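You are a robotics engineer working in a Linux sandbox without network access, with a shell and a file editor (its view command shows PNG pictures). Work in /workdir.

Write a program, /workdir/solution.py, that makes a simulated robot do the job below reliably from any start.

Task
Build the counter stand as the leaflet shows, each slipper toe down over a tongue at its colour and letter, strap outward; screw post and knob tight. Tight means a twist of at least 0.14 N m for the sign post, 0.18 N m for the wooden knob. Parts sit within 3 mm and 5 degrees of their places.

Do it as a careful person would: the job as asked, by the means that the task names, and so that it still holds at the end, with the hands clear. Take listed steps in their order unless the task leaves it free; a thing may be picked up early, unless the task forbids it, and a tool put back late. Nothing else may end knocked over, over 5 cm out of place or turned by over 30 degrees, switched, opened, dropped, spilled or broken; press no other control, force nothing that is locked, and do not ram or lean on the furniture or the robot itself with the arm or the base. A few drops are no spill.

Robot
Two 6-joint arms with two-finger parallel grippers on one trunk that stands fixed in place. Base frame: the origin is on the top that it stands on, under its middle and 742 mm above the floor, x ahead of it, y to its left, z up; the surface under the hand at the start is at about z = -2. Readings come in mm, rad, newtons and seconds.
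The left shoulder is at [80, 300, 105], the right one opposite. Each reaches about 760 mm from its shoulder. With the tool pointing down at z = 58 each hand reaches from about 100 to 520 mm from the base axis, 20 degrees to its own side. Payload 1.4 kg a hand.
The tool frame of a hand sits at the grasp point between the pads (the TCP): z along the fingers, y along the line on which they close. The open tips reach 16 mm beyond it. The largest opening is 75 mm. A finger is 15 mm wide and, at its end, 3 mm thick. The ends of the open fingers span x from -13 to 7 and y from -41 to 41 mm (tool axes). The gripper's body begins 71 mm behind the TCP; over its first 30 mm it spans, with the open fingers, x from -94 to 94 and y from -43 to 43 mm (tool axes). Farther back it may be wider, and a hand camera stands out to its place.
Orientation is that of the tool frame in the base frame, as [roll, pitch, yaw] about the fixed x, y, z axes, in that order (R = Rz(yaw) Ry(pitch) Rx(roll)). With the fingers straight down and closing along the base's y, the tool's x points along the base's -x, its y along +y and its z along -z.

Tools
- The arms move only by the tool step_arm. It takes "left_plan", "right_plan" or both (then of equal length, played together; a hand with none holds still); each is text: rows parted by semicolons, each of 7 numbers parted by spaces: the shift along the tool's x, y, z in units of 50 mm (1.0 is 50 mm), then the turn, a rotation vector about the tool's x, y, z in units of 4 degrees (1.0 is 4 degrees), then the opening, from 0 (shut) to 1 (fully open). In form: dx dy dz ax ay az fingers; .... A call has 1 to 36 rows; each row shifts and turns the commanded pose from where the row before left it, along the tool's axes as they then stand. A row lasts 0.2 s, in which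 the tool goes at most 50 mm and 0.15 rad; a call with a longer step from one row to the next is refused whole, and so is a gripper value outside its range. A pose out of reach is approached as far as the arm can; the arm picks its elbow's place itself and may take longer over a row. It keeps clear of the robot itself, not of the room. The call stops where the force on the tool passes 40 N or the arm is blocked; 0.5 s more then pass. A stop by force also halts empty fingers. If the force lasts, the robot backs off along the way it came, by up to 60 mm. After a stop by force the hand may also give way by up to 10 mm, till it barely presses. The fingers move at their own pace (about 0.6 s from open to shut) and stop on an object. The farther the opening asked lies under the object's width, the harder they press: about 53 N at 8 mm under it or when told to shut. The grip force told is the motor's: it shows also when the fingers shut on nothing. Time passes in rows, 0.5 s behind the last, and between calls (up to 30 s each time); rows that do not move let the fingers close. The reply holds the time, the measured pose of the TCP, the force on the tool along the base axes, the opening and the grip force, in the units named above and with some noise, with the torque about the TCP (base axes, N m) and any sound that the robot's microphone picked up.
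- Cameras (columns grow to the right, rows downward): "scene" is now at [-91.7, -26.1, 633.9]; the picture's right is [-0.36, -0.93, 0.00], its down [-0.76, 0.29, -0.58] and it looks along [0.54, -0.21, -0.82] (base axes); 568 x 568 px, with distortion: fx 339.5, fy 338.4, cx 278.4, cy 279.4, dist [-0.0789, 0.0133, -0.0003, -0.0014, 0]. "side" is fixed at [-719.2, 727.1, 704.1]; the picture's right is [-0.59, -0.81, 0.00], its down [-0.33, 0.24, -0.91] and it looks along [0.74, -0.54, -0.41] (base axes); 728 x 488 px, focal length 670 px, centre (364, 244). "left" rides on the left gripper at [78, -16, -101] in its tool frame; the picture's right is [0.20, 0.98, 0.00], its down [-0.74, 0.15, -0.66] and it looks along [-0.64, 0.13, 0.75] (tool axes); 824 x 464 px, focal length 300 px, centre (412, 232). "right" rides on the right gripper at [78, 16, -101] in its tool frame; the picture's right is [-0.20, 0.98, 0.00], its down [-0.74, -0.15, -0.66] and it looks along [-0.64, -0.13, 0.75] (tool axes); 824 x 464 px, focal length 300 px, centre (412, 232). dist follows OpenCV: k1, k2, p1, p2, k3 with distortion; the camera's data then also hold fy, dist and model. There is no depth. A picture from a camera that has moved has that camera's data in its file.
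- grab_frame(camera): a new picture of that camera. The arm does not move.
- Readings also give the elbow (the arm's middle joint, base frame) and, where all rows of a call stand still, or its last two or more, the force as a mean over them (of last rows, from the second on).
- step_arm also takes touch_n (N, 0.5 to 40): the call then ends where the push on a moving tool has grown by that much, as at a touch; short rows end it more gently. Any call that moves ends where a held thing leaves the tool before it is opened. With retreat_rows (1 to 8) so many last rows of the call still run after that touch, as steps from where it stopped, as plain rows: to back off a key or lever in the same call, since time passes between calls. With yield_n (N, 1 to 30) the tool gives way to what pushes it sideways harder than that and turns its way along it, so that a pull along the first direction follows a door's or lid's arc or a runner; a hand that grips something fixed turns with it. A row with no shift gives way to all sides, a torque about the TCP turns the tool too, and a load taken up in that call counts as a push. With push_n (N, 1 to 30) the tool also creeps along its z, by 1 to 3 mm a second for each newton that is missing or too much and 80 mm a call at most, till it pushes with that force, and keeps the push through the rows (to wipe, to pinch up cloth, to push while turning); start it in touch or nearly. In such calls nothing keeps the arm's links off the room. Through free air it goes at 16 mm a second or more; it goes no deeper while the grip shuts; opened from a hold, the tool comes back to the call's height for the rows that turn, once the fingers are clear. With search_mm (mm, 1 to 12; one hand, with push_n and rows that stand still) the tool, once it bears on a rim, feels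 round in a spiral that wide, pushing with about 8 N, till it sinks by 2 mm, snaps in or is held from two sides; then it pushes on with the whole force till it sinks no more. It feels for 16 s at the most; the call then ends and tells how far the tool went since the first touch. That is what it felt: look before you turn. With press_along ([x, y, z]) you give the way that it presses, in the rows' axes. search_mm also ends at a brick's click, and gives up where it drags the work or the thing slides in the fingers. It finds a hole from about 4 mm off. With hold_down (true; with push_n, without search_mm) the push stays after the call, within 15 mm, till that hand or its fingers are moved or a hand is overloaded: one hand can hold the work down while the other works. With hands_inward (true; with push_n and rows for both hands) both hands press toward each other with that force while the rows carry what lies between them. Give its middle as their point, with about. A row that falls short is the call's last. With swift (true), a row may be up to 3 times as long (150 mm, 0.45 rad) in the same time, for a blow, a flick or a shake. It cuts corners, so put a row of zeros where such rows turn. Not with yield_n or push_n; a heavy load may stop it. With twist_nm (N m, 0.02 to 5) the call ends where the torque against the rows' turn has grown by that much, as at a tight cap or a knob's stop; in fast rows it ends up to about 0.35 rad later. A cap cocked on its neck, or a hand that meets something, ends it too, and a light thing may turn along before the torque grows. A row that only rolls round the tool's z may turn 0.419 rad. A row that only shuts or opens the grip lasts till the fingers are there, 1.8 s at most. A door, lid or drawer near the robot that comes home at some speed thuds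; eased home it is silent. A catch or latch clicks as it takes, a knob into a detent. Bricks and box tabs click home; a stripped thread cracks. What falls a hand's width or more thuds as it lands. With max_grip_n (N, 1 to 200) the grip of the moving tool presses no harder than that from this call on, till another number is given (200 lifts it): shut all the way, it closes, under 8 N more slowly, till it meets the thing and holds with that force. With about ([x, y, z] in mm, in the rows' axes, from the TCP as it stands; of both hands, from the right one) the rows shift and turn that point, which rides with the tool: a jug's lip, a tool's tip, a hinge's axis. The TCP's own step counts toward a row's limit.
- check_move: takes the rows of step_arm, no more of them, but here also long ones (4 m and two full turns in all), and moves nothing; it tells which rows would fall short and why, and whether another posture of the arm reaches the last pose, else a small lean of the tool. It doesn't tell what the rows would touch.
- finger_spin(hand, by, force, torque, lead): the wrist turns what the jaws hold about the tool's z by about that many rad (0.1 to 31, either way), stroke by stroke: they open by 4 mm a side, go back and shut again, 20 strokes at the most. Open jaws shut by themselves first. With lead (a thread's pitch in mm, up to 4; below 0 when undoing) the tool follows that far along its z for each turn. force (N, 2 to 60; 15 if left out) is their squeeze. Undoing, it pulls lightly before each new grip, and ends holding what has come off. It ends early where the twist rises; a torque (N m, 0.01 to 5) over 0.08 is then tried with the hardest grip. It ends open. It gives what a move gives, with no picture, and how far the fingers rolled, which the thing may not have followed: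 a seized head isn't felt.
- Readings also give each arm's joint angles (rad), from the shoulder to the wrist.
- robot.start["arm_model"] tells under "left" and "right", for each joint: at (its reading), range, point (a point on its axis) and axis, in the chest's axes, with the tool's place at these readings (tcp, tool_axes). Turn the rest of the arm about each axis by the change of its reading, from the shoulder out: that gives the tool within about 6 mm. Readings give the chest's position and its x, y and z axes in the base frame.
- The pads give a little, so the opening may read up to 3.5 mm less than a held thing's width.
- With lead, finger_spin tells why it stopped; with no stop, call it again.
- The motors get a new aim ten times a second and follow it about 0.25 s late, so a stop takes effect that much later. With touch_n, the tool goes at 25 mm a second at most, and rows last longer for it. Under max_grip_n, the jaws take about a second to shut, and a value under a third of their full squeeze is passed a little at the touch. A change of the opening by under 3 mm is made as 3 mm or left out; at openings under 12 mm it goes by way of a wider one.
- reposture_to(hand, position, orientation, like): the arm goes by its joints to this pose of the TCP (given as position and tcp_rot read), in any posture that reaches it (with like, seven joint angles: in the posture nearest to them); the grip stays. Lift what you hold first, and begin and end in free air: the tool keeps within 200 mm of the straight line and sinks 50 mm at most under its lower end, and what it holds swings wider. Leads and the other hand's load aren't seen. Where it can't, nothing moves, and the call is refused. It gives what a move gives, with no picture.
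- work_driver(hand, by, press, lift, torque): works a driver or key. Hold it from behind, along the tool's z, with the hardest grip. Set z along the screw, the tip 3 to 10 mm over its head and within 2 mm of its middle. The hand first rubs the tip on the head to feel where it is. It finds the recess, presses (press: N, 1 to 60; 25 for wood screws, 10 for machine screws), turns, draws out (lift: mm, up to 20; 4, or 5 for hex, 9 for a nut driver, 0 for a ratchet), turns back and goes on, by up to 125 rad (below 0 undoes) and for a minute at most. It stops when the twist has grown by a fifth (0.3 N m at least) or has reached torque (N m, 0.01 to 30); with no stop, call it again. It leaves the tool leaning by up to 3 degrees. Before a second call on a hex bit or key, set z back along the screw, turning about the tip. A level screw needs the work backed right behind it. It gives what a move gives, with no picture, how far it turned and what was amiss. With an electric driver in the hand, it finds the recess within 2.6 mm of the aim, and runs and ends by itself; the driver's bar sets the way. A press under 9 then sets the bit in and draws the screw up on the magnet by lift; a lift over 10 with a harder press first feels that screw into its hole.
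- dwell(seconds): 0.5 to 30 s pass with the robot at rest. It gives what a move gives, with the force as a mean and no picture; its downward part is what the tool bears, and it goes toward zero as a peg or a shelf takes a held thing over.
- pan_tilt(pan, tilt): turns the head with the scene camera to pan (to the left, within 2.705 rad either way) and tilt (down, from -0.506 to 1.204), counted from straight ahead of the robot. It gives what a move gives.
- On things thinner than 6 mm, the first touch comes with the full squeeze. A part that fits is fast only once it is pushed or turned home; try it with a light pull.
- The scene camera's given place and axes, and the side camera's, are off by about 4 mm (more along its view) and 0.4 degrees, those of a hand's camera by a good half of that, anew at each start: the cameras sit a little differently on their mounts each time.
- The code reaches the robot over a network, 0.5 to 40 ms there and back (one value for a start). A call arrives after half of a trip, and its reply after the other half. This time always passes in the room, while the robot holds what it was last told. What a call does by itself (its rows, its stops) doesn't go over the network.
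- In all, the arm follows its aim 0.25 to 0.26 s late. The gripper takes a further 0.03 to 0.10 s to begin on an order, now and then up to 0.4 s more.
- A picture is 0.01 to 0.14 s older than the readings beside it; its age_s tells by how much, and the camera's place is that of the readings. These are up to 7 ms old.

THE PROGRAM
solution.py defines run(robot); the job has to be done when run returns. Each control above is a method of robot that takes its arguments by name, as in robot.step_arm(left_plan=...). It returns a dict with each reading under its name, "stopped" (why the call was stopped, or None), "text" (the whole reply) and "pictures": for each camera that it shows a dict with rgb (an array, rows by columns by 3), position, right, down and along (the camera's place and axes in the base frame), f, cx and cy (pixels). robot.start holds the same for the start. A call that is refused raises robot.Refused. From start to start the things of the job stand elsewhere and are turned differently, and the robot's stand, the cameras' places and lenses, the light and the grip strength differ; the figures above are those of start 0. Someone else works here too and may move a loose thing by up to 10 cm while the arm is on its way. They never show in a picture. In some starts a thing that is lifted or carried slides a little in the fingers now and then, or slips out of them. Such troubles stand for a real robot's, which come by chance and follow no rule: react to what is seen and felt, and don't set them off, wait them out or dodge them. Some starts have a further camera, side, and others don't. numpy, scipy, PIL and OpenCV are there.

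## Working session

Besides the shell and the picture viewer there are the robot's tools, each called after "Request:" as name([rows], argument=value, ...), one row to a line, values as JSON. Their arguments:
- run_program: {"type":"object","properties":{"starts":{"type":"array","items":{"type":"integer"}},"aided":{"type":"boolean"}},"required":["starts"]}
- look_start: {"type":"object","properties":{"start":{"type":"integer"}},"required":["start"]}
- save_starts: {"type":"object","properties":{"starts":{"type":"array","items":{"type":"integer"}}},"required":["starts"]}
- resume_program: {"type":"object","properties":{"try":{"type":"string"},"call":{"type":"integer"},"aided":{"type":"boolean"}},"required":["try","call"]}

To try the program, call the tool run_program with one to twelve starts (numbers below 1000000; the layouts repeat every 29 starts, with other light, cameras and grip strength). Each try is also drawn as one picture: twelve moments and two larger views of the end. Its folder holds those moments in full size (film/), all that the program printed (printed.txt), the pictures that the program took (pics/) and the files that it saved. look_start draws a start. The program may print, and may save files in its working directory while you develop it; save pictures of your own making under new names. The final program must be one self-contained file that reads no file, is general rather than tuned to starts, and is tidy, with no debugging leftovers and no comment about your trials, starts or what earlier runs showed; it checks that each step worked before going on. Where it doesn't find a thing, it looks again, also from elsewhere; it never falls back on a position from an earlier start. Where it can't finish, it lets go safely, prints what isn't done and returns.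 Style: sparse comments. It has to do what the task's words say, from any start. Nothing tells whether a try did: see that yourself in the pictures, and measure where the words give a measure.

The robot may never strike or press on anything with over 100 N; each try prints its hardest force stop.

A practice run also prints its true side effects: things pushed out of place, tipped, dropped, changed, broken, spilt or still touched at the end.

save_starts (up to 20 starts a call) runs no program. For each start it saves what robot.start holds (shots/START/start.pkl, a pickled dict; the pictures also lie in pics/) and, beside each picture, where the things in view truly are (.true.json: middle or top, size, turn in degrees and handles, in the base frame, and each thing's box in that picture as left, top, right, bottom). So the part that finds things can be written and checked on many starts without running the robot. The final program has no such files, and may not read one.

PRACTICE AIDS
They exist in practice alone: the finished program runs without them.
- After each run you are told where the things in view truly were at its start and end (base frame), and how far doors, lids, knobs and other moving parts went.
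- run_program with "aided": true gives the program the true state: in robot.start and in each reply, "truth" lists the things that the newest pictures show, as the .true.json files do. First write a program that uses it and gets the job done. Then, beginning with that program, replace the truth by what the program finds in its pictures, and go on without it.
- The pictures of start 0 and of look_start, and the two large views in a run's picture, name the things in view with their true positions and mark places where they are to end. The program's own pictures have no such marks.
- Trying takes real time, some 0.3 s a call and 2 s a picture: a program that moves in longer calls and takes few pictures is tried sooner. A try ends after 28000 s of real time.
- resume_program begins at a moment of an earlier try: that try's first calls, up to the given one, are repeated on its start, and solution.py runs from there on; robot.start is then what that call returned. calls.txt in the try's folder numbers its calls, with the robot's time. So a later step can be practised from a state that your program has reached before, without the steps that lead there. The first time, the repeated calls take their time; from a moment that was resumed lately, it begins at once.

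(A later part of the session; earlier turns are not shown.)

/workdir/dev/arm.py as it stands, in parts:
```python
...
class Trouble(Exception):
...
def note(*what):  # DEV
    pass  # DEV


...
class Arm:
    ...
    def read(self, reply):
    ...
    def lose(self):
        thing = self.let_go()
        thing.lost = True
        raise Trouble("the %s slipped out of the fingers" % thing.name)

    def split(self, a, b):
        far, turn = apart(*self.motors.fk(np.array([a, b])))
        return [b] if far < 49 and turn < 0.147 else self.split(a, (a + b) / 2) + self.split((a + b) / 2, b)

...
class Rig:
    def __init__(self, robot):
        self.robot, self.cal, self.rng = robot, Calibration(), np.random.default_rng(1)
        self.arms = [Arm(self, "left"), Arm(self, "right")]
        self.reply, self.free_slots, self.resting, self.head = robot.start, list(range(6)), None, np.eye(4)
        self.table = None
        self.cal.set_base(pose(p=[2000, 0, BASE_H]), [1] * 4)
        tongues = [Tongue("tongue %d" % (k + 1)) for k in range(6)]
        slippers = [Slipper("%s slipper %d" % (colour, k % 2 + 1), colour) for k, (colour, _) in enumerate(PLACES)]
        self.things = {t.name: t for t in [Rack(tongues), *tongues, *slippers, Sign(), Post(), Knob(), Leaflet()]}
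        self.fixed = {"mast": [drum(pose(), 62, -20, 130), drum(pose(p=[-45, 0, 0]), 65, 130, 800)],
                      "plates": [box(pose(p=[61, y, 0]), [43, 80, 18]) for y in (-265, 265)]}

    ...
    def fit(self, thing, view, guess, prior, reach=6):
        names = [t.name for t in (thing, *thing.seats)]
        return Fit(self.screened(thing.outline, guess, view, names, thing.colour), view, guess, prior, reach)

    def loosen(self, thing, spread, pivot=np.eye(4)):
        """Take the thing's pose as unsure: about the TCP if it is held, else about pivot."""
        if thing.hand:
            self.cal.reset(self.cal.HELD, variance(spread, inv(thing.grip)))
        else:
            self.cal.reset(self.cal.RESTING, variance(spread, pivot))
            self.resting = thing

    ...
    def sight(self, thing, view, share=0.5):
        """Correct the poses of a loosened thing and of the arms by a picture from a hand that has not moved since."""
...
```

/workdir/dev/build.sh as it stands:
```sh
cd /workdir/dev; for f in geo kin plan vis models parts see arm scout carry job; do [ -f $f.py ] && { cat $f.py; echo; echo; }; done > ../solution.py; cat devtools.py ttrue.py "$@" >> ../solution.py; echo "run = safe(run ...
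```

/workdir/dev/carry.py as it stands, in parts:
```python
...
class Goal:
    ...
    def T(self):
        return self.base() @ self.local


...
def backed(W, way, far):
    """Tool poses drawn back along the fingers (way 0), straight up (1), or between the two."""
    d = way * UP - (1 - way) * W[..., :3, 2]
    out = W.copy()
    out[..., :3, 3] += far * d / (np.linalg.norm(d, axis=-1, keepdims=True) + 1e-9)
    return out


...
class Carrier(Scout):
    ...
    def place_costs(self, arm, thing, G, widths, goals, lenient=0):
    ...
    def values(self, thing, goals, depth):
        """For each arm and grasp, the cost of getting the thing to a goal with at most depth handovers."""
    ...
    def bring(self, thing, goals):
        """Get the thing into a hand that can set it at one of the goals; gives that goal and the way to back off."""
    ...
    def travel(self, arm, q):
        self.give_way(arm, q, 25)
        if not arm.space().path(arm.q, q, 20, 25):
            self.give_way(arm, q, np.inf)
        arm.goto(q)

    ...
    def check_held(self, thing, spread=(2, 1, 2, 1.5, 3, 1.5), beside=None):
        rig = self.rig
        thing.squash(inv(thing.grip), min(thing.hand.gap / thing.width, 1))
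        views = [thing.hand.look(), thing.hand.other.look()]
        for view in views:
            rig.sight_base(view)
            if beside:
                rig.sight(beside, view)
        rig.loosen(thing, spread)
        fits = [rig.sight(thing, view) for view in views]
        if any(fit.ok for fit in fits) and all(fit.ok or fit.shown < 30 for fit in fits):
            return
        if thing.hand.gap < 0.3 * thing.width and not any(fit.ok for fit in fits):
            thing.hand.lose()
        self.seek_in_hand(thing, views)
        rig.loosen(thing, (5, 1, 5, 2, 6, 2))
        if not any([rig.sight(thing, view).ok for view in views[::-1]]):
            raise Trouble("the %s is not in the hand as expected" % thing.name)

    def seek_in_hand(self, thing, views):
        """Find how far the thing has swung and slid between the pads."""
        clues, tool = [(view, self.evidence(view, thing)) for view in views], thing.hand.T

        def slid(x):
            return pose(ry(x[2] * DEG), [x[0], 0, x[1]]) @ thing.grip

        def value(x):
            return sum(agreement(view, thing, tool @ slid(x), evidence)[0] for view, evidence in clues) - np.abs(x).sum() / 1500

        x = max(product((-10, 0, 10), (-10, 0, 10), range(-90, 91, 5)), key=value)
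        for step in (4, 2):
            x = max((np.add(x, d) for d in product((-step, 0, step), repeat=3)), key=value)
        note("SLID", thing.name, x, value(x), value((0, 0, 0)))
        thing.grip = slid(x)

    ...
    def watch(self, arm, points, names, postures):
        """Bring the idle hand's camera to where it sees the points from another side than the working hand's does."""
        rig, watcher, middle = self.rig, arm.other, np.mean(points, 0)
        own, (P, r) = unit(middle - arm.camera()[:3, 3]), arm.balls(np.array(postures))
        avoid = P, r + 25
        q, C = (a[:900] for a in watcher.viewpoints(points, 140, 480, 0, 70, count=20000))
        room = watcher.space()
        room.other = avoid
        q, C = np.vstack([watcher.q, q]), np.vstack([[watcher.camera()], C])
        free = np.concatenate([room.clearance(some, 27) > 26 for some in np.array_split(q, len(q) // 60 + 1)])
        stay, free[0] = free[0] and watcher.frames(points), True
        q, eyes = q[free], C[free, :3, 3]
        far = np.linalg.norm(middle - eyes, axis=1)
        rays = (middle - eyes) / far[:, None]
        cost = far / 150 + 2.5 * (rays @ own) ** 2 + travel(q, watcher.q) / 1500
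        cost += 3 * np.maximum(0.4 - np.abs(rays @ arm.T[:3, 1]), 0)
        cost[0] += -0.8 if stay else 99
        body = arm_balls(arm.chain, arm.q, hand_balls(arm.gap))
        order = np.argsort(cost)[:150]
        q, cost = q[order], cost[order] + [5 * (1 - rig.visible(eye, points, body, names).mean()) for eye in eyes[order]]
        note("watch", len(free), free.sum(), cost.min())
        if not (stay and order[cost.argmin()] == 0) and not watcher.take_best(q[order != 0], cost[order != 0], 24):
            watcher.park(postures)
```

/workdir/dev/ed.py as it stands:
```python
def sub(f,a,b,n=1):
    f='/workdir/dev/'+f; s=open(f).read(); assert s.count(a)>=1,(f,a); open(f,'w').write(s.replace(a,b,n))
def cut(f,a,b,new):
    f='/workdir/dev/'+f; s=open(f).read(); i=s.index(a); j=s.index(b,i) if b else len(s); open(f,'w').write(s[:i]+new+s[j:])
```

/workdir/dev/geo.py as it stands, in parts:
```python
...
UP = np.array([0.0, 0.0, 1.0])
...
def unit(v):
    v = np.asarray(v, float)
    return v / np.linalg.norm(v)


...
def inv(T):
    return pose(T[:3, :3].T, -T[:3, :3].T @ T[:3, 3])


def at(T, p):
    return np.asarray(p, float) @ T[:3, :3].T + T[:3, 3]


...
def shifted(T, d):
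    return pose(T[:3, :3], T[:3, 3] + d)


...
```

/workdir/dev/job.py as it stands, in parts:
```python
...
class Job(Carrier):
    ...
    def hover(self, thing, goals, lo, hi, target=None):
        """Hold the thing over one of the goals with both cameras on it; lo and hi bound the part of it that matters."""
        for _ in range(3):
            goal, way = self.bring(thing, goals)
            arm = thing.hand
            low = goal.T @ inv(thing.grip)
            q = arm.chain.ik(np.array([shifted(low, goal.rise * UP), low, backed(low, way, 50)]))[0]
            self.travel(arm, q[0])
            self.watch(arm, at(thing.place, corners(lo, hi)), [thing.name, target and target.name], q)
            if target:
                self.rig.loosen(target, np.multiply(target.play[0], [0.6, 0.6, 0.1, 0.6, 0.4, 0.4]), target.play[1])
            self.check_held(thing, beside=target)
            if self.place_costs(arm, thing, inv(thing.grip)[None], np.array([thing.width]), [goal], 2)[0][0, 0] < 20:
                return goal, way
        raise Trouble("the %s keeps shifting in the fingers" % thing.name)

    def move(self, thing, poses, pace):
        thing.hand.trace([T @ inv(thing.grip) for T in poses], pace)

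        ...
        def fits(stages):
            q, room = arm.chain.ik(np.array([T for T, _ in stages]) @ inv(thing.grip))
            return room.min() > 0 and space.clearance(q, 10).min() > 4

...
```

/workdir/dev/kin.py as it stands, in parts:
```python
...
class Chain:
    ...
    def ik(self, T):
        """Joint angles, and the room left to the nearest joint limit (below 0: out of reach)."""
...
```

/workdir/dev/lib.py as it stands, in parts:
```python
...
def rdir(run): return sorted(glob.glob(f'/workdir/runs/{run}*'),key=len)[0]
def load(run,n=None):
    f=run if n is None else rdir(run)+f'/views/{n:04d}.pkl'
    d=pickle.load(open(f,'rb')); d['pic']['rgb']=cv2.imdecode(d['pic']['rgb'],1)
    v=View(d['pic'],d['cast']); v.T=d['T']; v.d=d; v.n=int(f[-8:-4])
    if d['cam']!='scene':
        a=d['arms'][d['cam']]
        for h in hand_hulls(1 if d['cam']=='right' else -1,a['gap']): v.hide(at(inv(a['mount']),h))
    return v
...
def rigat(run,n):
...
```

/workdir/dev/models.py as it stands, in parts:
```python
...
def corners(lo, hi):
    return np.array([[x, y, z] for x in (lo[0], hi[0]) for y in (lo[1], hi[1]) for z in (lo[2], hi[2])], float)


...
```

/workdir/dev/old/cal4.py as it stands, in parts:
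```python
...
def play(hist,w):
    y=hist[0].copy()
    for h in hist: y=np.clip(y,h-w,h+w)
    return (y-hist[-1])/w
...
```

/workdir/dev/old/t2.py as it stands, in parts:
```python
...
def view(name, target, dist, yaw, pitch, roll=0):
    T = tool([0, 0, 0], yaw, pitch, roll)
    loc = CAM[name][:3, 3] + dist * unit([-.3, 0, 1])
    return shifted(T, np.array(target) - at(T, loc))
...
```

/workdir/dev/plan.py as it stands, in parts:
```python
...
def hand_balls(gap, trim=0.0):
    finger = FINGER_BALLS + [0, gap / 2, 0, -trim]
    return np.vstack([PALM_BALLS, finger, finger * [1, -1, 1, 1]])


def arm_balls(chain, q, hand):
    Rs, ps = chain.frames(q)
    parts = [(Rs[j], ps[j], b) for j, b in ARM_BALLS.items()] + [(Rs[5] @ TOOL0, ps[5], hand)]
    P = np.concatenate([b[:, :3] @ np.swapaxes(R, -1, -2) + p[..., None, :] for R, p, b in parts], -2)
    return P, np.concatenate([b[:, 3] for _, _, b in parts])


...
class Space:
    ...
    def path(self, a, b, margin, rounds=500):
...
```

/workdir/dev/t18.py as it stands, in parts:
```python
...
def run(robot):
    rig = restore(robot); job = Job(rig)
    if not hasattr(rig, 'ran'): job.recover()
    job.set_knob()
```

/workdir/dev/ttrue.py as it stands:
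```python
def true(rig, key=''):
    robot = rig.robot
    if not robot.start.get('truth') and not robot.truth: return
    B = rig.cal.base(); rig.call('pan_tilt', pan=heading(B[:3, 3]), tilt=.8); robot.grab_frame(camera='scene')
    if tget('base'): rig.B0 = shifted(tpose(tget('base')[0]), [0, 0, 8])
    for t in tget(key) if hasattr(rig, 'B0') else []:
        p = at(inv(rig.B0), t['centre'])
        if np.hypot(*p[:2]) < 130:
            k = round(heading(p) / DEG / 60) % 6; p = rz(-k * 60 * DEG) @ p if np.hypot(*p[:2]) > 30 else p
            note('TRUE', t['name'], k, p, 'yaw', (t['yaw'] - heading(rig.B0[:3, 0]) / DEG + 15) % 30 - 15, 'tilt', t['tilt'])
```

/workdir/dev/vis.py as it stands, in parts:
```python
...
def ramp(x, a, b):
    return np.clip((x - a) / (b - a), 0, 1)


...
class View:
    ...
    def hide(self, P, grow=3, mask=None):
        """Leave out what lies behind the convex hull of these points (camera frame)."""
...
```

View /workdir/v/a.jpg

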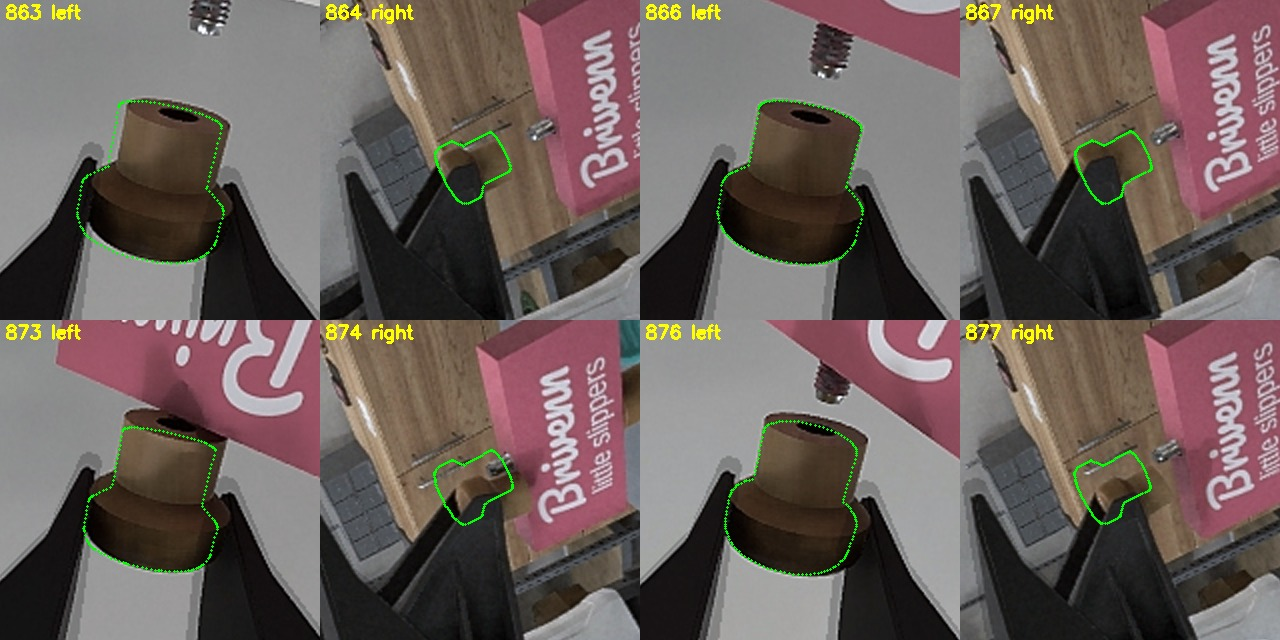

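```bash
cd /workdir/dev && sed -n 1,164p vis.py | grep -v "^$" | sed -n 1,150p; grep -n "def agreement" -A14 see.py
```

```text
# Pictures and model fitting.
HUES = {"orange": (26, 12, 0.42), "purple": (263, 28, 0.15), "teal": (176, 22, 0.24), "pink": (349, 18, 0.22),
        "wood": (32, 13, 0.25)}
def ramp(x, a, b):
    return np.clip((x - a) / (b - a), 0, 1)
def sample(img, uv):
    uv = np.clip(uv, -9, 9000).astype(np.float32)
    return cv2.remap(img, uv[..., 0], uv[..., 1], cv2.INTER_LINEAR, borderMode=cv2.BORDER_REPLICATE)
def colour_cast(rgb):
    x = rgb[::4, ::4].reshape(-1, 3)
    x = np.log(x[(x.max(1) < 245) & (x.min(1) > 35)].astype(float))
    c, m = x - x.mean(1, keepdims=True), np.zeros(3)
    for r in (0.3, 0.15, 0.08, 0.08):
        near = np.linalg.norm(c - m, axis=1) < r
        if near.sum() > 50:
            m = np.median(c[near], 0)
    return m
class View:
    def __init__(self, pic, cast=None):
        rgb = np.asarray(pic["rgb"])
        self.rgb = rgb * np.exp(-(colour_cast(rgb) if cast is None else cast)).astype(np.float32)
        self.h, self.w = rgb.shape[:2]
        self.f = np.array([pic["f"], pic.get("fy", pic["f"])], float)
        self.c = np.array([pic["cx"], pic["cy"]], float) - 0.5
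        self.dist = np.array(pic.get("dist", np.zeros(5)), float)
        self.told = self.T = pose(axes(pic["along"], np.array(pic["down"], float)), pic["position"])
        self.hidden = np.zeros((self.h, self.w), bool)
        self.soft = cv2.GaussianBlur(self.rgb, (0, 0), 0.7)
        self.hsv = cv2.cvtColor(cv2.GaussianBlur(self.rgb, (0, 0), 0.9), cv2.COLOR_RGB2HSV)
        self.maps = {}
    def map(self, name):
        """How much each pixel looks like the named colour."""
        if name not in self.maps:
            h, s, v = np.moveaxis(self.hsv, -1, 0)
            if name in ("dark", "light"):
                m = np.log(self.soft.mean(2) + 8) * (1.5 if name == "light" else -1.5)
            else:
                hue, width, sat = HUES[name]
                m = ramp(np.abs((h - hue + 180) % 360 - 180), width * 1.3, width * 0.7)
                m = m * ramp(s, sat * 0.7, sat * 1.3) * ramp(v, 10, 24)
            self.maps[name] = m.astype(np.float32)
        return self.maps[name]
    def pixels(self, P):
        z = np.maximum(P[..., 2], 5.0)
        x, y = P[..., 0] / z, P[..., 1] / z
        if self.dist.any():
            k1, k2, p1, p2, k3 = self.dist
            r = np.minimum(x * x + y * y, 3.0)
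            x, y = x * k + 2 * p1 * x * y + p2 * (r + 2 * x * x), y * k + 2 * p2 * x * y + p1 * (r + 2 * y * y)
        return np.stack([x, y], -1) * self.f + self.c
    def project(self, P):
        return self.pixels(at(inv(self.T), P))
    def rays(self, uv):
        xy = (np.asarray(uv, float).reshape(-1, 2) - self.c) / self.f
        if self.dist.any():
            xy = cv2.undistortPoints(xy[:, None], np.eye(3), self.dist)[:, 0]
        return np.column_stack([xy, np.ones(len(xy))]) @ self.T[:3, :3].T
    def on_level(self, uv, z):
        d = self.rays(uv)
        return self.T[:3, 3] + d * ((z - self.T[2, 3]) / np.minimum(d[:, 2:], -1e-3))
    def shows(self, uv, edge=2):
        u, v = uv[..., 0], uv[..., 1]
        ok = (u >= edge) & (u < self.w - 1 - edge) & (v >= edge) & (v < self.h - 1 - edge)
        return ok & ~self.hidden[np.where(ok, v + 0.5, 0).astype(int), np.where(ok, u + 0.5, 0).astype(int)]
    def hide(self, P, grow=3, mask=None):
        """Leave out what lies behind the convex hull of these points (camera frame)."""
        if (P[:, 2] > 20).any():
            mask = self.hidden.view(np.uint8) if mask is None else mask
            hull = cv2.convexHull(np.clip(self.pixels(P), -4000, 4000).round().astype(np.int32))
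            cv2.fillConvexPoly(mask, hull, 1)
            cv2.polylines(mask, [hull], True, 1, 2 * grow)
def match_edges(view, M, outline, reach):
    """Seek the picture's edge across each outline point. M places the model in the camera frame."""
    found, shown = [], 0
    steps = np.arange(-np.ceil(reach) - 3, np.ceil(reach) + 3.1, 0.5)
    for colour, P, along, out in outline(inv(M)[:3, 3]):
        C = at(M, P)
        uv = view.pixels(C)
        t = view.pixels(C + 0.2 * along @ M[:3, :3].T) - uv
        t /= np.linalg.norm(t, axis=1, keepdims=True) + 1e-9
        n = t[:, ::-1] * [1, -1]
        n *= np.where(((view.pixels(C + 0.2 * out @ M[:3, :3].T) - uv) * n).sum(1) < 0, -1, 1)[:, None]
        keep = view.shows(uv) & (C[:, 2] > 20)
        if not keep.any():
            continue
        P, uv, t, n = P[keep], uv[keep], t[keep], n[keep]
        shown += len(P)
        line = uv[:, None] + steps[:, None] * n[:, None]
        rgb = sum(sample(view.soft, line + k * t[:, None]) for k in (-1, 0, 1)) / 3
        like = sample(view.map(colour), line)
        slope = np.linalg.norm(rgb[:, 6:-4] - rgb[:, 4:-6], axis=2)
        drop = np.clip(like[:, 1:-9] - like[:, 9:-1], 0, 1)[:, 1:-1]
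        a, b, c = slope[:, :-2], slope[:, 1:-1], slope[:, 2:]
        s = steps[6:-6]
        score = np.sqrt(b) * drop * (drop > 0.15) * (b >= a) * (b > c) * np.exp(-0.7 * (s / reach) ** 2)
        k, i = score.argmax(1), np.arange(len(P))
        a, b, c = a[i, k], b[i, k], c[i, k]
        hit = uv + n * (s[k] + 0.25 * (a - c) / np.minimum(a - 2 * b + c, -1e-6))[:, None]
        ok = (score[i, k] > 0.3) & view.shows(hit)
        found.append((P[ok], hit[ok], n[ok]))
    if not found:
        return np.zeros((0, 3)), np.zeros((0, 2)), np.zeros((0, 2)), 0
    return (*map(np.vstack, zip(*found)), shown)
def twist(x):
    return pose(rot(x[3:6]), x[:3])
def untwist(T):
    return np.r_[T[:3, 3], rotvec(T[:3, :3])]
def variance(spread, pivot=np.eye(4)):
    """Covariance of a pose that is unsure by spread (mm, degrees) along and about the axes of pivot."""
    J = np.array([untwist(pivot @ twist(d) @ inv(pivot)) for d in np.eye(6) * 1e-5]).T / 1e-5
    return J @ np.diag(np.square(np.multiply(spread, [1, 1, 1, DEG, DEG, DEG]))) @ J.T
class Fit:
    """Pose of a model whose outline best meets the picture's edges; prior is the covariance of the first guess."""
    def __init__(self, outline, view, guess, prior, reach=8):
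        stiff = np.diag([0] * 6 + [1 / 0.4 ** 2])
        stiff[:6, :6] = np.linalg.inv(prior + variance([0.01] * 6))
        nudge = np.array([1e-2] * 3 + [1e-4] * 3 + [1e-2])
        x, M = np.zeros(7), inv(view.T) @ guess
        def misses(x):
            return ((view.pixels(at(M @ twist(x), P)) - hit) * n).sum(1) + x[6]
        for reach in [r for r in (24, 16, 10, 6, 4, 3, 2) if r <= max(reach * 1.3, 3)]:
            P, hit, n, self.shown = match_edges(view, M @ twist(x), outline, reach)
            for scale in (0.8, 0.4, 0.3):
                r = misses(x)
                J = np.array([(misses(x + d) - r) / e for d, e in zip(np.diag(nudge), nudge)]).T
                w = 1 / (1 + (r / max(scale * reach, 0.6)) ** 2) ** 2 / max(1.0, 0.5 * reach) ** 2
                H = J.T @ (J * w[:, None]) + stiff
                x = x - np.linalg.solve(H, J.T @ (w * r) + stiff @ x)
        self.x, self.T, self.hits = x, guess @ twist(x), hit
        self.cover = np.linalg.inv(H)[:6, :6]
        self.info, self.pull = np.linalg.inv(self.cover) - stiff[:6, :6], (stiff @ x)[:6]
        self.met = float(np.exp(-0.5 * (misses(x) / 1.2) ** 2).sum())
        self.share = self.met / max(self.shown, 1)
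        self.sharp = float(np.exp(-0.5 * (misses(x) / 0.6) ** 2).sum()) / max(self.shown, 1)
70:def agreement(view, thing, T, evidence, slide=0):
71-    """How well the silhouette covers the evidence when it may slide by so many pixels, and the pose where it does."""
72-    weights, lo = stencil(view, thing, T)
73-    size = np.array(weights.shape[::-1]) + 2 * slide
74-    window = cv2.warpAffine(evidence, np.column_stack([np.eye(2), slide - lo]), tuple(size.tolist()), flags=cv2.INTER_NEAREST)
75-    _, peak, _, where = cv2.minMaxLoc(cv2.matchTemplate(window, weights, cv2.TM_CCORR))
76-    middle = at(T, thing.middle)
77-    return peak, shifted(T, view.on_level(view.project(middle) + where - slide, middle[2])[0] - middle)
78-
79-
80-def guesses(view, thing, evidence, rests, level):
81-    """Poses at which the thing would explain a patch of its colour, best first."""
82-    count, _, stats, middles = cv2.connectedComponentsWithStats(cv2.medianBlur((evidence > 0.2).astype(np.uint8), 3))
83-    found = []
84-    for k in 1 + np.argsort(-stats[1:, 4])[:8]:
```

```bash
cd /workdir/dev && cat > e.py <<'E'
from ed import *
sub('arm.py','''        self.table = None
''','''        self.table, self.backdrops = None, []
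''')
sub('carry.py','''        fits = [rig.sight(thing, view) for view in views]
        if any(fit.ok for fit in fits) and all(fit.ok or fit.shown < 30 for fit in fits):
            return
        if thing.hand.gap < 0.3 * thing.width and not any(fit.ok for fit in fits):
            thing.hand.lose()
''','''        fits = {view: rig.sight(thing, view) for view in views}
        seen = any(fit.ok for fit in fits.values())
        if thing.hand.gap < 0.3 * thing.width and not seen:
            thing.hand.lose()
        views = [view for view in views if fits[view].ok or not self.blends(view, thing)]
        if (seen or len(views) < 2) and all(fits[view].ok or fits[view].shown < 30 for view in views):
            return
''')
sub('carry.py','''    def seek_in_hand(self''','''    def blends(self, view, thing):
        """Whether something of the thing's own colour lies behind it; that line of sight is avoided from then on."""
        C, (own, near) = at(inv(view.T) @ thing.place, thing.points), np.zeros((2, view.h, view.w), np.uint8)
        view.hide(C, 1, own)
        view.hide(C, int(20 * view.f[0] / max(C[:, 2].mean(), 60)), near)
        evidence = self.evidence(view, thing)[near > 0]
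        if (evidence > 0).sum() <= 0.8 * own.sum() + 0.2 * np.count_nonzero(evidence):
            return False
        self.rig.backdrops.append((thing.colour, unit(at(thing.place, thing.middle) - view.T[:3, 3])))
        note("BLENDS", view.arm.name, *self.rig.backdrops[-1])
        return True

    def seek_in_hand(self''')
sub('carry.py','''        cost[0] += -0.8 if stay else 99
''','''        cost += sum(3 * ramp(rays @ ray, 0.7, 0.95) for colour, ray in rig.backdrops if colour == arm.held.colour)
        cost[0] += -0.8 if stay else 99
''')
cut('job.py','''        for _ in range(3):
            goal, way = self.bring(thing, goals)''','''    def move(self''','''        for attempt in range(4):
            goal, way = self.bring(thing, goals)
            arm, backdrops = thing.hand, len(self.rig.backdrops)
            low = goal.T @ inv(thing.grip)
            q = arm.chain.ik(np.array([shifted(low, goal.rise * UP), low, backed(low, way, 50)]))[0]
            self.travel(arm, q[0])
            self.watch(arm, at(thing.place, corners(lo, hi)), [thing.name, target and target.name], q)
            if target:
                self.rig.loosen(target, np.multiply(target.play[0], [0.6, 0.6, 0.1, 0.6, 0.4, 0.4]), target.play[1])
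            self.check_held(thing, beside=target)
            if attempt < 2 and len(self.rig.backdrops) > backdrops:
                continue
            if self.place_costs(arm, thing, inv(thing.grip)[None], np.array([thing.width]), [goal], 2)[0][0, 0] < 20:
                return goal, way
        raise Trouble("the %s keeps shifting in the fingers" % thing.name)

''')
E
python3 e.py; cat >> lib.py <<'E'

def rigview(run,n,_c={}):
    if run not in _c: _c[run]=rigat(run,max(int(os.path.basename(f)[2:-4]) for f in glob.glob(rdir(run)+'/cp*.pkl')))
    rig,job=_c[run]; v=load(run,n); d=v.d
    class A: pass
    arms={}
    for a in rig.arms:
        x=arms[a.name]=A(); s=d['arms'][a.name]; x.name=a.name; x.T=s['T']; x.b=arm_balls(a.chain,s['q'],hand_balls(s['gap']))
    for k,s in d['things'].items():
        t=rig.things[k]; t.T,t.grip,t.hand,t.lost=s['T'],s['grip'],arms.get(s['hand']),False
    if d['cam']!='scene': v.arm=arms[d['cam']]; v.balls=arms['left' if d['cam']=='right' else 'right'].b
    return rig,job,v
E
cat > q.py <<'E'
from lib import *
import re
for run in ('031_start38','030_start38','028_start4','028_start51'):
    L=open(rdir(run)+'/log.txt').read().split('\n'); last={}; out=[]; tot=0
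    for l in L:
        m=re.search(r' pic (\d+) (\w+)',l)
        if m: last[m[2]]=int(m[1])
        m=re.search(r'sight (.*) (left|right) (True|False) (\d+) ([\d.]+)',l)
        if m and m[2] in last:
            n=last[m[2]]
            if not pickle.load(open(rdir(run)+f'/views/{n:04d}.pkl','rb'))['things'][m[1]]['hand']: continue
            del last[m[2]]
            rig,job,v=rigview(run,n); b=job.blends(v,rig.things[m[1]]); tot+=1
            if b or m[3]=='False' and int(m[4])>=30: out.append((n,m[1][:6],m[3][0],m[5],int(b)))
    print(run,tot,out)
E
python3 q.py
```

```text
Traceback (most recent call last):
  File "/workdir/dev/q.py", line 13, in <module>
    rig,job,v=rigview(run,n); b=job.blends(v,rig.things[m[1]]); tot+=1
              ~~~~~~~^^^^^^^
  File "/workdir/dev/lib.py", line 94, in rigview
    if run not in _c: _c[run]=rigat(run,max(int(os.path.basename(f)[2:-4]) for f in glob.glob(rdir(run)+'/cp*.pkl')))
                                        ~~~^^^^^^^^^^^^^^^^^^^^^^^^^^^^^^^^^^^^^^^^^^^^^^^^^^^^^^^^^^^^^^^^^^^^^^^^^
ValueError: max() iterable argument is empty
```

```bash
cd /workdir/dev && cp ../runs/030_start38/cp834.pkl ../runs/031_start38/ && python3 q.py
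```

```text
031_start38 8 [(864, 'knob', 'F', '0.37', 1), (867, 'knob', 'F', '0.11', 1), (874, 'knob', 'F', '0.18', 1), (876, 'knob', 'F', '0.47', 0), (877, 'knob', 'F', '0.34', 1)]
030_start38 16 [(874, 'knob', 'F', '0.49', 0)]
028_start4 102 []
028_start51 108 []
```

```bash
cd /workdir/dev && sed -i 's/    job.set_knob()/    job.attempt(job.set_knob, ())/' t18.py && sh build.sh cp.py t18.py
```

```text
(no output)
```

Request:
resume_program(try="030_start38", call=834, aided=true)

```text
start 38: the program ran to its end; ended at 2027 s after 255 calls; force stops 0; side effects: stand post was dropped, not set down; stand sign was dropped, not set down; picture: runs/032_start38/film.png
truly, at the start (base frame, mm): stand base middle [400.0, 150.0, 10.0], turned -6.0 degrees; small orange right-foot slipper middle [317.0, -100.0, 14.0], turned -6.0 degrees; small orange left-foot slipper middle [526.0, 629.0, 14.0], turned 175.0 degrees; small purple right-foot slipper middle [306.0, 643.0, 14.0], turned -20.0 degrees; small purple left-foot slipper middle [526.0, -219.0, 14.0], turned 19.0 degrees; small teal right-foot slipper middle [141.0, -118.0, 14.0], turned 101.0 degrees; small teal left-foot slipper middle [409.0, 548.0, 14.0], turned -177.0 degrees; wooden tongue middle [309.0, 399.0, 56.0], turned -110.0 degrees; wooden tongue middle [341.0, 388.0, 56.0], turned -110.0 degrees; wooden tongue middle [376.0, 375.0, 56.0], turned -110.0 degrees; wooden tongue middle [422.0, 359.0, 56.0], turned -110.0 degrees; wooden tongue middle [459.0, 345.0, 56.0], turned -110.0 degrees; wooden tongue middle [491.0, 333.0, 56.0], turned -110.0 degrees; stand sign middle [178.0, 65.0, 15.0], turned -23.0 degrees; sign post middle [579.0, 23.0, 130.0],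 turned -57.0 degrees; wooden knob middle [190.0, 180.0, 4.0], turned 129.0 degrees
truly, at the end (base frame, mm): stand base middle [401.0, 149.0, 10.0], turned -6.0 degrees; small orange right-foot slipper middle [316.0, -105.0, 14.0], turned -7.0 degrees; small orange left-foot slipper middle [526.0, 629.0, 14.0], turned 175.0 degrees; small purple right-foot slipper middle [306.0, 643.0, 14.0], turned -20.0 degrees; small purple left-foot slipper middle [529.0, -222.0, 14.0], turned 19.0 degrees; small teal right-foot slipper middle [375.0, 239.0, 94.0], turned 30.0 degrees; small teal left-foot slipper middle [409.0, 548.0, 14.0], turned -177.0 degrees; wooden tongue middle [309.0, 399.0, 56.0], turned -110.0 degrees; wooden tongue middle [341.0, 388.0, 56.0], turned -110.0 degrees; wooden tongue middle [370.0, 228.0, 58.0], turned -157.0 degrees; wooden tongue middle [422.0, 359.0, 56.0], turned -110.0 degrees; wooden tongue middle [459.0, 345.0, 56.0], turned -110.0 degrees; wooden tongue middle [491.0, 334.0, 56.0], turned -110.0 degrees; stand sign middle [400.0, 149.0, 233.0], turned -6.0 degrees; sign post middle [401.0, 149.0, 144.0], turned 74.0 degrees; wooden knob middle [401.0, 149.0, 272.0], turned 59.0 degrees
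CRASH  f(robot)
         ~^^^^^^^
  File "solution.py", line 2779, in run
    job.attempt(job.set_knob, ())
    ~~~~~~~~~~~^^^^^^^^^^^^^^^^^^
  File "solution.py", line 2644, in attempt
    return step(*arguments)
  File "solution.py", line 2595, in set_knob
    self.screw(knob, 240, 24, 0.18)
    ~~~~~~~~~~^^^^^^^^^^^^^^^^^^^^^
  File "solution.py", line 2774, in _screw
    raise SystemExit
SystemExit
```

```bash
cd /workdir/dev && grep "RAMP\|CHECK\|BLEND\|SLID\|seat\|TROUBLE" ../runs/032_start38/log.txt | cut -c8- | sed 's/RAMP //'
```

```text
BLENDS right wood [-0.53 0.83 -0.18]
seat 0 [0.3 -0.5 -3.2] [0.2 -2.0 3.0]
seated? [-0.2 -0.7 -3.3]
CHECKPOINT 953 ran
0 0 0.49 0.02 [-4.0 -4.0 -1.2] 29.70 75 -141 -4
0 8 -7.40 0.08 [6.0 2.7 1.6] 29.70 75 -148 -4
0 16 -15.58 0.06 [5.4 3.5 1.7] 29.70 75 -157 -4
0 24 -23.36 0.09 [4.5 3.5 1.3] 29.70 75 -164 -4
0 32 -31.56 0.08 [3.9 3.5 0.9] 29.70 75 -172 -4
0 40 -39.31 -0.01 [2.9 0.9 0.5] 29.70 75 -180 -4
0 48 -47.72 0.05 [4.2 3.8 1.4] 29.70 75 172 -4
0 56 -55.65 0.09 [4.4 3.7 1.4] 29.70 75 164 -4
0 64 -63.76 0.11 [-0.6 -1.8 0.4] 29.70 75 156 -4
0 72 -71.09 0.11 [-1.4 -4.7 -1.0] 29.70 75 148 -4
0 80 -79.51 0.06 [-0.9 -3.9 -0.3] 29.70 75 140 -4
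0 88 -87.88 0.01 [-0.9 -3.5 -0.2] 29.70 75 132 -4
0 96 -95.44 0.02 [-0.6 -3.7 0.3] 29.70 75 124 -4
0 104 -103.96 0.11 [-1.3 -5.8 -0.4] 29.70 75 116 -4
0 112 -112.04 0.06 [-0.1 -6.3 -0.7] 29.70 75 108 -4
1 0 0.78 -0.12 [-2.3 -2.3 -0.1] 30.00 75 108 -4
1 3 -2.68 0.07 [5.3 4.0 2.1] 30.00 75 105 -4
1 6 -5.61 0.10 [4.1 1.9 1.7] 30.00 75 102 -4
1 9 -8.63 0.09 [5.5 4.0 2.8] 30.00 75 99 -4
1 12 -11.86 0.12 [7.8 5.6 2.4] 30.00 75 96 -4
1 15 -14.29 0.08 [5.5 3.7 2.8] 30.00 75 94 -5
1 18 -17.55 0.11 [5.1 1.9 2.7] 30.00 75 90 -5
1 21 -20.15 0.20 [4.4 2.5 2.8] 30.00 75 88 -5
1 24 -23.33 0.17 [5.6 3.9 2.0] 30.00 75 85 -5
1 27 -25.97 0.20 [4.8 2.5 1.0] 30.00 75 82 -5
1 30 -29.36 0.22 [5.9 3.8 1.7] 30.00 74 79 -5
1 33 -31.84 0.21 [4.9 3.1 0.6] 30.00 74 76 -5
1 36 -34.76 0.23 [4.9 3.4 1.8] 30.00 74 73 -5
1 39 -37.91 0.25 [3.4 1.8 0.3] 30.00 74 70 -5
1 42 -40.41 0.44 [6.0 3.3 2.1] 30.00 74 68 -5
1 45 -43.89 0.27 [6.2 4.1 2.5] 29.70 74 66 -5
1 48 -47.07 0.28 [5.0 3.4 1.4] 29.40 74 66 -5
1 51 -50.31 0.33 [6.7 6.4 1.7] 29.40 74 66 -5
1 54 -52.98 0.31 [5.3 3.7 0.5] 29.40 74 65 -5
1 57 -56.09 0.32 [5.5 4.4 0.7] 29.10 74 65 -5
1 60 -58.32 0.37 [6.4 5.1 1.4] 28.80 74 65 -5
1 63 -61.98 0.37 [4.5 2.6 0.2] 28.80 74 65 -5
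1 66 -64.64 0.41 [3.4 -0.7 -0.9] 28.80 74 64 -5
1 69 -67.47 0.40 [3.8 1.2 -1.5] 28.50 74 64 -5
1 72 -70.25 0.30 [3.3 -1.1 -0.9] 28.50 74 63 -5
1 75 -73.63 0.32 [2.0 -1.9 -0.7] 28.20 74 63 -5
1 78 -76.58 0.20 [2.3 -2.2 -0.8] 28.20 74 63 -5
1 81 -79.59 0.33 [2.5 -2.0 -1.0] 28.20 74 63 -5
1 84 -82.37 0.29 [3.4 -2.2 -2.0] 28.20 74 63 -5
1 87 -85.49 0.29 [3.8 -2.6 -1.9] 27.90 74 62 -5
1 90 -88.67 0.27 [2.8 -2.5 -0.7] 27.60 74 62 -5
1 93 -91.61 0.33 [2.1 -3.3 -1.0] 27.60 74 62 -6
1 96 -94.71 0.27 [1.7 -3.9 -1.6] 27.60 74 62 -6
1 99 -97.09 0.29 [2.9 -4.6 -1.1] 27.60 74 62 -6
1 102 -100.59 0.31 [1.0 -4.6 -0.5] 27.30 74 61 -6
1 105 -103.50 0.38 [2.6 -5.0 -0.3] 27.30 74 61 -6
1 108 -106.55 0.32 [1.8 -5.4 -0.7] 27.00 74 61 -6
1 111 -109.52 0.23 [1.5 -4.8 -0.3] 27.00 74 61 -6
1 114 -113.00 0.35 [1.8 -6.5 -0.8] 26.70 74 61 -6
1 117 -115.63 0.31 [0.4 -6.5 -1.0] 26.70 74 61 -6
2 0 0.14 -0.16 [-2.1 -1.5 0.5] 29.40 74 61 -6
2 3 -2.38 0.32 [10.6 7.2 2.3] 29.40 74 60 -6
2 6 -5.27 0.29 [6.9 5.0 2.0] 29.10 74 60 -6
2 9 -8.36 0.29 [6.6 5.3 1.8] 29.10 74 60 -6
2 12 -11.53 0.31 [6.4 5.7 2.0] 28.80 74 60 -6
2 15 -14.26 0.22 [6.8 5.4 1.4] 28.80 74 60 -6
2 18 -17.08 0.28 [6.9 5.7 1.1] 28.50 74 59 -6
2 21 -20.45 0.29 [3.2 3.1 0.4] 28.50 74 59 -6
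2 24 -23.54 0.49 [11.4 12.4 3.3] 28.20 74 59 -6
2 27 -26.44 0.28 [7.1 6.5 0.6] 28.20 74 59 -6
```

```bash
cd /workdir/runs && for r in 026_* 028_* 029_*; do echo -n "$r: "; grep closed $r/log.txt | awk '{if($5>m)m=$5}END{printf "%s  ", m}'; done; echo; for r in 028_start4 028_start51 026_start*; do echo $r; grep "SCREW\|stroke" $r/log.txt | awk '/SCREW/{for(i=n-3;i<n;i++)if(i>=0)print a[i]; n=0; print; next}{a[n++]=$0}END{for(i=n-3;i<n;i++)if(i>=0)print a[i]}' | cut -c8-120; done
```

```text
026_start18: 53.50  026_start2: 58.50  026_start3: 51.50  026_start4: 56.30  026_start6: 52.40  026_start9: 52.30  028_start20: 52.30  028_start34: 58.40  028_start39: 52.30  028_start4: 56.60  028_start44: 54.00  028_start51: 56.30  029_start35: 52.20  029_start38: 52.50  029_start47: 53.20  
028_start4
SCREW right [-0.71 0.00 -0.71] -0.71 6.00 -120.00 -72.75 5.50
stroke 9.10 134.60 56.30 0.08 0.88 23.80 [0.16 0.01 0.18] [-1.3 -4.2 -0.2]
stroke 9.45 154.79 56.30 0.14 0.38 23.80 [0.32 -0.08 0.25] [-0.6 -4.9 -0.2]
stroke 9.80 178.00 56.20 0.10 0.50 23.80 [0.20 -0.02 0.21] [-1.0 -4.2 0.2]
SCREW right [-0.71 0.00 -0.71] -0.71 6.00 -120.00 -72.75 -0.60
stroke 9.10 101.77 56.00 0.03 1.21 24.00 [0.11 0.10 0.22] [-0.7 -4.3 0.2]
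stroke 9.45 117.04 55.60 -0.02 0.68 23.80 [0.16 0.02 0.17] [-1.6 -4.0 -1.2]
stroke 9.80 134.60 56.40 0.02 0.93 23.80 [0.17 0.00 0.21] [-1.4 -5.0 0.4]
SCREW right [-0.71 0.00 -0.71] -0.71 6.00 -120.00 -72.75 -0.17
stroke 9.10 117.04 55.80 -0.04 0.17 23.80 [0.21 -0.01 0.13] [-1.3 -4.1 -0.3]
stroke 9.45 134.60 55.60 0.01 0.22 23.80 [0.25 -0.05 0.18] [-0.6 -5.4 -0.4]
stroke 9.80 154.79 55.80 0.02 0.44 23.80 [0.23 -0.02 0.19] [-1.0 -5.1 -0.1]
SCREW right [-0.71 0.00 -0.71] -0.71 6.00 -120.00 -72.75 -0.47
stroke 9.10 76.96 56.10 0.05 1.05 24.00 [0.20 0.03 0.25] [-1.5 -3.3 -0.7]
stroke 9.45 88.50 56.70 0.07 1.49 24.00 [0.13 0.06 0.27] [-0.8 -3.8 -0.3]
stroke 9.80 101.77 56.00 0.08 1.39 24.00 [0.20 0.02 0.28] [-1.3 -4.3 0.2]
SCREW right [-0.71 0.00 -0.71] -0.71 6.00 -120.00 -72.75 -0.63
stroke 9.10 88.50 56.00 0.00 0.84 24.00 [0.15 0.00 0.19] [-1.2 -5.3 0.0]
stroke 9.45 101.77 56.00 0.01 0.58 24.00 [0.15 0.03 0.20] [0.1 -5.0 -0.3]
stroke 9.80 117.04 56.30 0.07 0.76 24.00 [0.26 0.01 0.26] [-0.8 -5.2 -1.2]
SCREW right [-0.71 0.00 -0.71] -0.71 6.00 -120.00 -72.75 -0.29
stroke 1.40 58.19 56.30 0.29 1.30 24.00 [0.08 0.08 0.35] [-0.9 -4.6 1.3]
stroke 1.75 58.19 56.00 0.25 1.10 24.00 [0.15 0.02 0.31] [-0.2 -4.0 -0.5]
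stroke 2.10 66.92 56.00 0.32 0.96 24.00 [0.23 0.07 0.38] [-0.7 -5.7 0.5]
SCREW left [-0.97 0.00 -0.26] -0.97 -84.00 -198.00 -169.50 247.50
stroke 9.18 74.02 53.80 0.20 0.98 28.10 [-0.04 -0.07 0.26] [-7.0 -0.6 0.0]
stroke 9.50 85.12 53.20 0.23 0.96 27.90 [-0.08 -0.11 0.29] [-4.5 -1.1 -3.1]
stroke 9.82 97.89 54.40 0.21 1.66 29.90 [0.02 -0.02 0.27] [-6.6 3.3 0.2]
SCREW left [-0.97 0.00 -0.26] -0.97 -84.00 -198.00 -169.50 240.68
stroke 0.32 32 28.50 0.16 -0.24 29.20 [-0.04 -0.09 0.14] [-6.7 -0.9 -0.4]
stroke 0.63 32 30.30 0.26 -0.37 27.50 [0.00 0.02 0.24] [-7.2 -1.4 -2.7]
stroke 0.95 32 29.60 0.23 -0.54 27.50 [-0.02 -0.11 0.22] [-6.2 -1.0 -2.8]
028_start51
SCREW left [-0.71 0.00 -0.71] -0.71 -72.00 -192.00 -117.00 5.50
stroke 9.00 154.79 55.80 0.25 1.57 23.80 [0.09 -0.09 0.28] [-4.0 -1.8 0.6]
stroke 9.33 178.00 56.00 -0.05 32.82 24.10 [0.06 -0.13 -0.02] [0.7 -0.7 1.4]
stroke 9.67 200 56.00 -0.13 103.82 23.80 [0.09 0.04 -0.10] [-1.2 1.9 0.0]
SCREW left [-0.71 0.00 -0.71] -0.71 -72.00 -192.00 -117.00 -0.06
stroke 2.67 58.19 56.00 0.02 33.53 24.10 [-0.22 -0.27 -0.12] [1.8 0.1 1.4]
stroke 3.00 66.92 56.30 0.42 0.82 23.80 [0.05 -0.13 0.29] [-3.7 -2.5 0.1]
stroke 3.33 66.92 56.20 0.40 0.71 23.80 [0.08 -0.03 0.27] [-4.3 -3.1 -2.8]
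SCREW right [-0.97 0.00 -0.26] -0.97 24.00 -96.00 -21.00 247.50
stroke 9.00 85.12 45.90 -0.17 70.81 28.40 [0.09 -0.01 -0.09] [-2.1 -0.7 -4.0]
stroke 9.33 97.89 46.10 -0.07 70.57 28.40 [0.09 0.01 0.01] [-0.4 1.3 -1.5]
stroke 9.67 112.57 54.00 -0.07 50.44 27.40 [0.06 0.06 0.01] [-1.2 -0.6 0.9]
SCREW right [-0.97 0.00 -0.26] -0.97 24.00 -96.00 -21.00 240.55
stroke 9.00 112.57 53.50 -0.03 107.49 29.20 [0.04 0.09 -0.06] [-3.5 -2.0 -0.6]
stroke 9.33 129.46 56.00 -0.10 108.57 29.20 [-0.11 0.10 -0.13] [-3.0 -3.1 0.6]
stroke 9.67 148.88 56.30 -0.05 102.49 29.20 [0.07 0.19 -0.08] [-3.1 -1.0 -0.2]
SCREW right [-0.97 0.00 -0.26] -0.97 24.00 -96.00 -21.00 240.77
stroke 0.33 32 30.80 0.21 -0.16 28.40 [-0.09 0.02 0.27] [5.0 -5.3 -0.7]
stroke 0.67 36.80 32.10 0.24 0.08 28.10 [0.05 0.04 0.30] [4.0 -5.5 0.8]
stroke 1.00 36.80 32.50 0.23 -0.42 28.10 [0.08 0.05 0.29] [4.2 -5.9 -0.1]
026_start18
SCREW left [-0.71 0.00 -0.71] -0.71 -36.00 -162.00 -99.00 5.50
stroke 3.49 0.18 stopped in row 9 (left hand): the torque grew by the amount  59.29 24.00 [0.05 0.11 -0.03] [-0.8
stroke 3.66 0.30 stopped in row 4 (left hand): the torque grew by the amount  5.17 23.80 [0.17 0.17 0.00] [-0.90 
stroke 3.66 0.18 stopped in row 3 (left hand): the torque grew by the amount  1.64 24.00 [0.05 0.11 -0.05] [-1.0 
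SCREW left [-0.97 0.00 -0.26] -0.97 -42.00 -156.00 -70.50 247.50
stroke 5.73 0.21 stopped in row 4 (left hand): the torque grew by the amount  21.48 30.20 [-0.01 0.01 -0.21] [-0.
stroke 5.89 0.26 stopped in row 6 (left hand): the torque grew by the amount  6.33 29.80 [0.07 0.00 -0.08] [-0.5 
stroke 5.89 0.21 stopped in row 5 (left hand): the torque grew by the amount  5.41 30.20 [0.00 0.09 -0.13] [0.9 3
SCREW left [-0.97 0.00 -0.26] -0.97 -42.00 -156.00 -70.50 240.37
stroke 0.00 0.21 stopped in row 3 (left hand): the torque grew by the amount  1.33 29.80 [-0.11 0.02 -0.15] [0.2 
stroke 0.16 0.26 stopped in row 6 (left hand): the torque grew by the amount  7.55 30.20 [0.24 0.11 0.02] [-0.60 
stroke 0.16 0.21 stopped in row 4 (left hand): the torque grew by the amount  4.19 29.20 [0.03 0.11 -0.15] [0.0 2
SCREW left [-0.97 0.00 -0.26] -0.97 -42.00 -156.00 -70.50 240.37
stroke 0.00 0.21 stopped in row 2 (left hand): the torque grew by the amount  1.07 30.20 [-0.12 0.04 -0.16] [-0.6
stroke 0.16 0.26 stopped in row 4 (left hand): the torque grew by the amount  3.75 30.00 [0.10 0.06 -0.07] [-0.3 
stroke 0.16 0.21 stopped in row 3 (left hand): the torque grew by the amount  0.27 30.00 [-0.02 0.05 -0.17] [0.2 
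026_start2
SCREW right [-0.71 0.00 -0.71] -0.71 -6.00 -132.00 -69.00 5.50
stroke 3.50 0.18 stopped in row 14 (right hand): the torque grew by the amoun 95.65 23.80 [0.06 0.01 -0.16] [1.5 
stroke 3.77 0.30 stopped in row 10 (right hand): the torque grew by the amoun 9.76 23.90 [0.09 -0.01 -0.19] [-3.1
stroke 3.77 0.18 stopped in row 3 (right hand): the torque grew by the amount 0.43 23.90 [0.20 -0.24 -0.22] [-7.0
SCREW right [-0.97 0.00 -0.26] -0.97 -6.00 -126.00 -51.00 247.50
stroke 5.66 0.21 stopped in row 7 (right hand): the torque grew by the amount 39.95 30.20 [0.08 -0.04 -0.15] [-2.
stroke 5.82 0.26 stopped in row 13 (right hand): the torque grew by the amoun 15.55 29.80 [0.08 0.02 -0.04] [-1.7
stroke 5.82 0.21 stopped in row 3 (right hand): the torque grew by the amount 0.84 29.80 [-0.03 -0.05 -0.17] [-4.
026_start3
SCREW right [-0.71 0.00 -0.71] -0.71 -186.00 -312.00 -249.00 5.50
stroke 3.49 0.18 stopped in row 17 (right hand): the torque grew by the amoun 119.55 24.00 [0.07 0.01 -0.08] [1.6
stroke 3.83 0.30 stopped in row 8 (right hand): the torque grew by the amount 6.70 24.00 [0.07 0.02 -0.07] [-2.0 
stroke 3.83 0.18 stopped in row 3 (right hand): the torque grew by the amount 0.59 24.00 [0.04 0.03 -0.18] [-2.7 
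SCREW right [-0.97 0.00 -0.26] -0.97 -192.00 -306.00 -220.50 247.50
stroke 5.70 0.21 stopped in row 5 (right hand): the torque grew by the amount 27.51 30.30 [0.02 0.04 -0.09] [-2.7
stroke 5.86 0.26 stopped in row 11 (right hand): the torque grew by the amoun 13.24 29.80 [0.04 0.00 -0.16] [-2.3
stroke 5.86 0.21 stopped in row 3 (right hand): the torque grew by the amount 0.70 29.80 [-0.08 -0.11 -0.15] [-2.
026_start4
026_start6
SCREW left [-0.71 0.00 -0.71] -0.71 -60.00 -180.00 -120.00 5.50
stroke 3.65 0.18 stopped in row 12 (left hand): the torque grew by the amount 80.87 24.00 [-0.06 -0.13 -0.10] [1.
stroke 3.87 0.30 stopped in row 3 (left hand): the torque grew by the amount  0.51 23.80 [0.20 0.03 -0.09] [-2.2 
stroke 3.87 0.18 stopped in row 3 (left hand): the torque grew by the amount  1.63 23.80 [0.11 -0.04 -0.15] [-1.5
SCREW left [-0.97 0.00 -0.26] -0.97 -60.00 -180.00 -150.00 247.50
stroke 0.83 0.21 stopped in row 3 (left hand): the torque grew by the amount  7.21 29.40 [0.02 0.00 -0.10] [0.90 
stroke 0.99 0.26 None 24.99 30.20 [0.20 0.14 -0.09] [3.7 -3.3 2.5]
stroke 0.99 0.21 stopped in row 16 (left hand): the torque grew by the amount 19.54 29.70 [0.29 0.05 0.11] [0.60 
SCREW left [-0.97 0.00 -0.26] -0.97 -60.00 -180.00 -150.00 246.26
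stroke 4.64 0.21 stopped in row 14 (left hand): the torque grew by the amount 98.40 29.70 [0.01 -0.02 -0.25] [3.5
stroke 4.91 0.26 None 23.68 30.00 [0.06 0.05 0.35] [2.7 -4.5 1.5]
stroke 4.91 0.21 stopped in row 4 (left hand): the torque grew by the amount  2.30 30.00 [0.20 -0.03 0.09] [0.5 2
026_start9
SCREW left [-0.71 0.00 -0.71] -0.71 -138.00 -258.00 -198.00 5.50
stroke 3.67 0.18 stopped in row 12 (left hand): the torque grew by the amount 79.96 23.80 [0.04 -0.28 -0.16] [1.6
stroke 3.89 0.30 None 22.24 23.80 [0.22 0.11 0.45] [3.1 -6.3 3.6]
stroke 3.89 0.18 stopped in row 4 (left hand): the torque grew by the amount  -0.06 23.80 [0.04 -0.09 -0.19] [-2.
SCREW left [-0.97 0.00 -0.26] -0.97 -138.00 -258.00 -183.00 247.50
stroke 5.85 0.21 stopped in row 3 (left hand): the torque grew by the amount  1.22 29.40 [0.00 -0.09 -0.09] [-0.9
stroke 6.00 0.26 stopped in row 4 (left hand): the torque grew by the amount  3.78 29.00 [0.13 0.05 0.13] [1.00 -
stroke 6.00 0.21 stopped in row 6 (left hand): the torque grew by the amount  5.79 29.00 [0.17 -0.02 0.12] [0.80 
```

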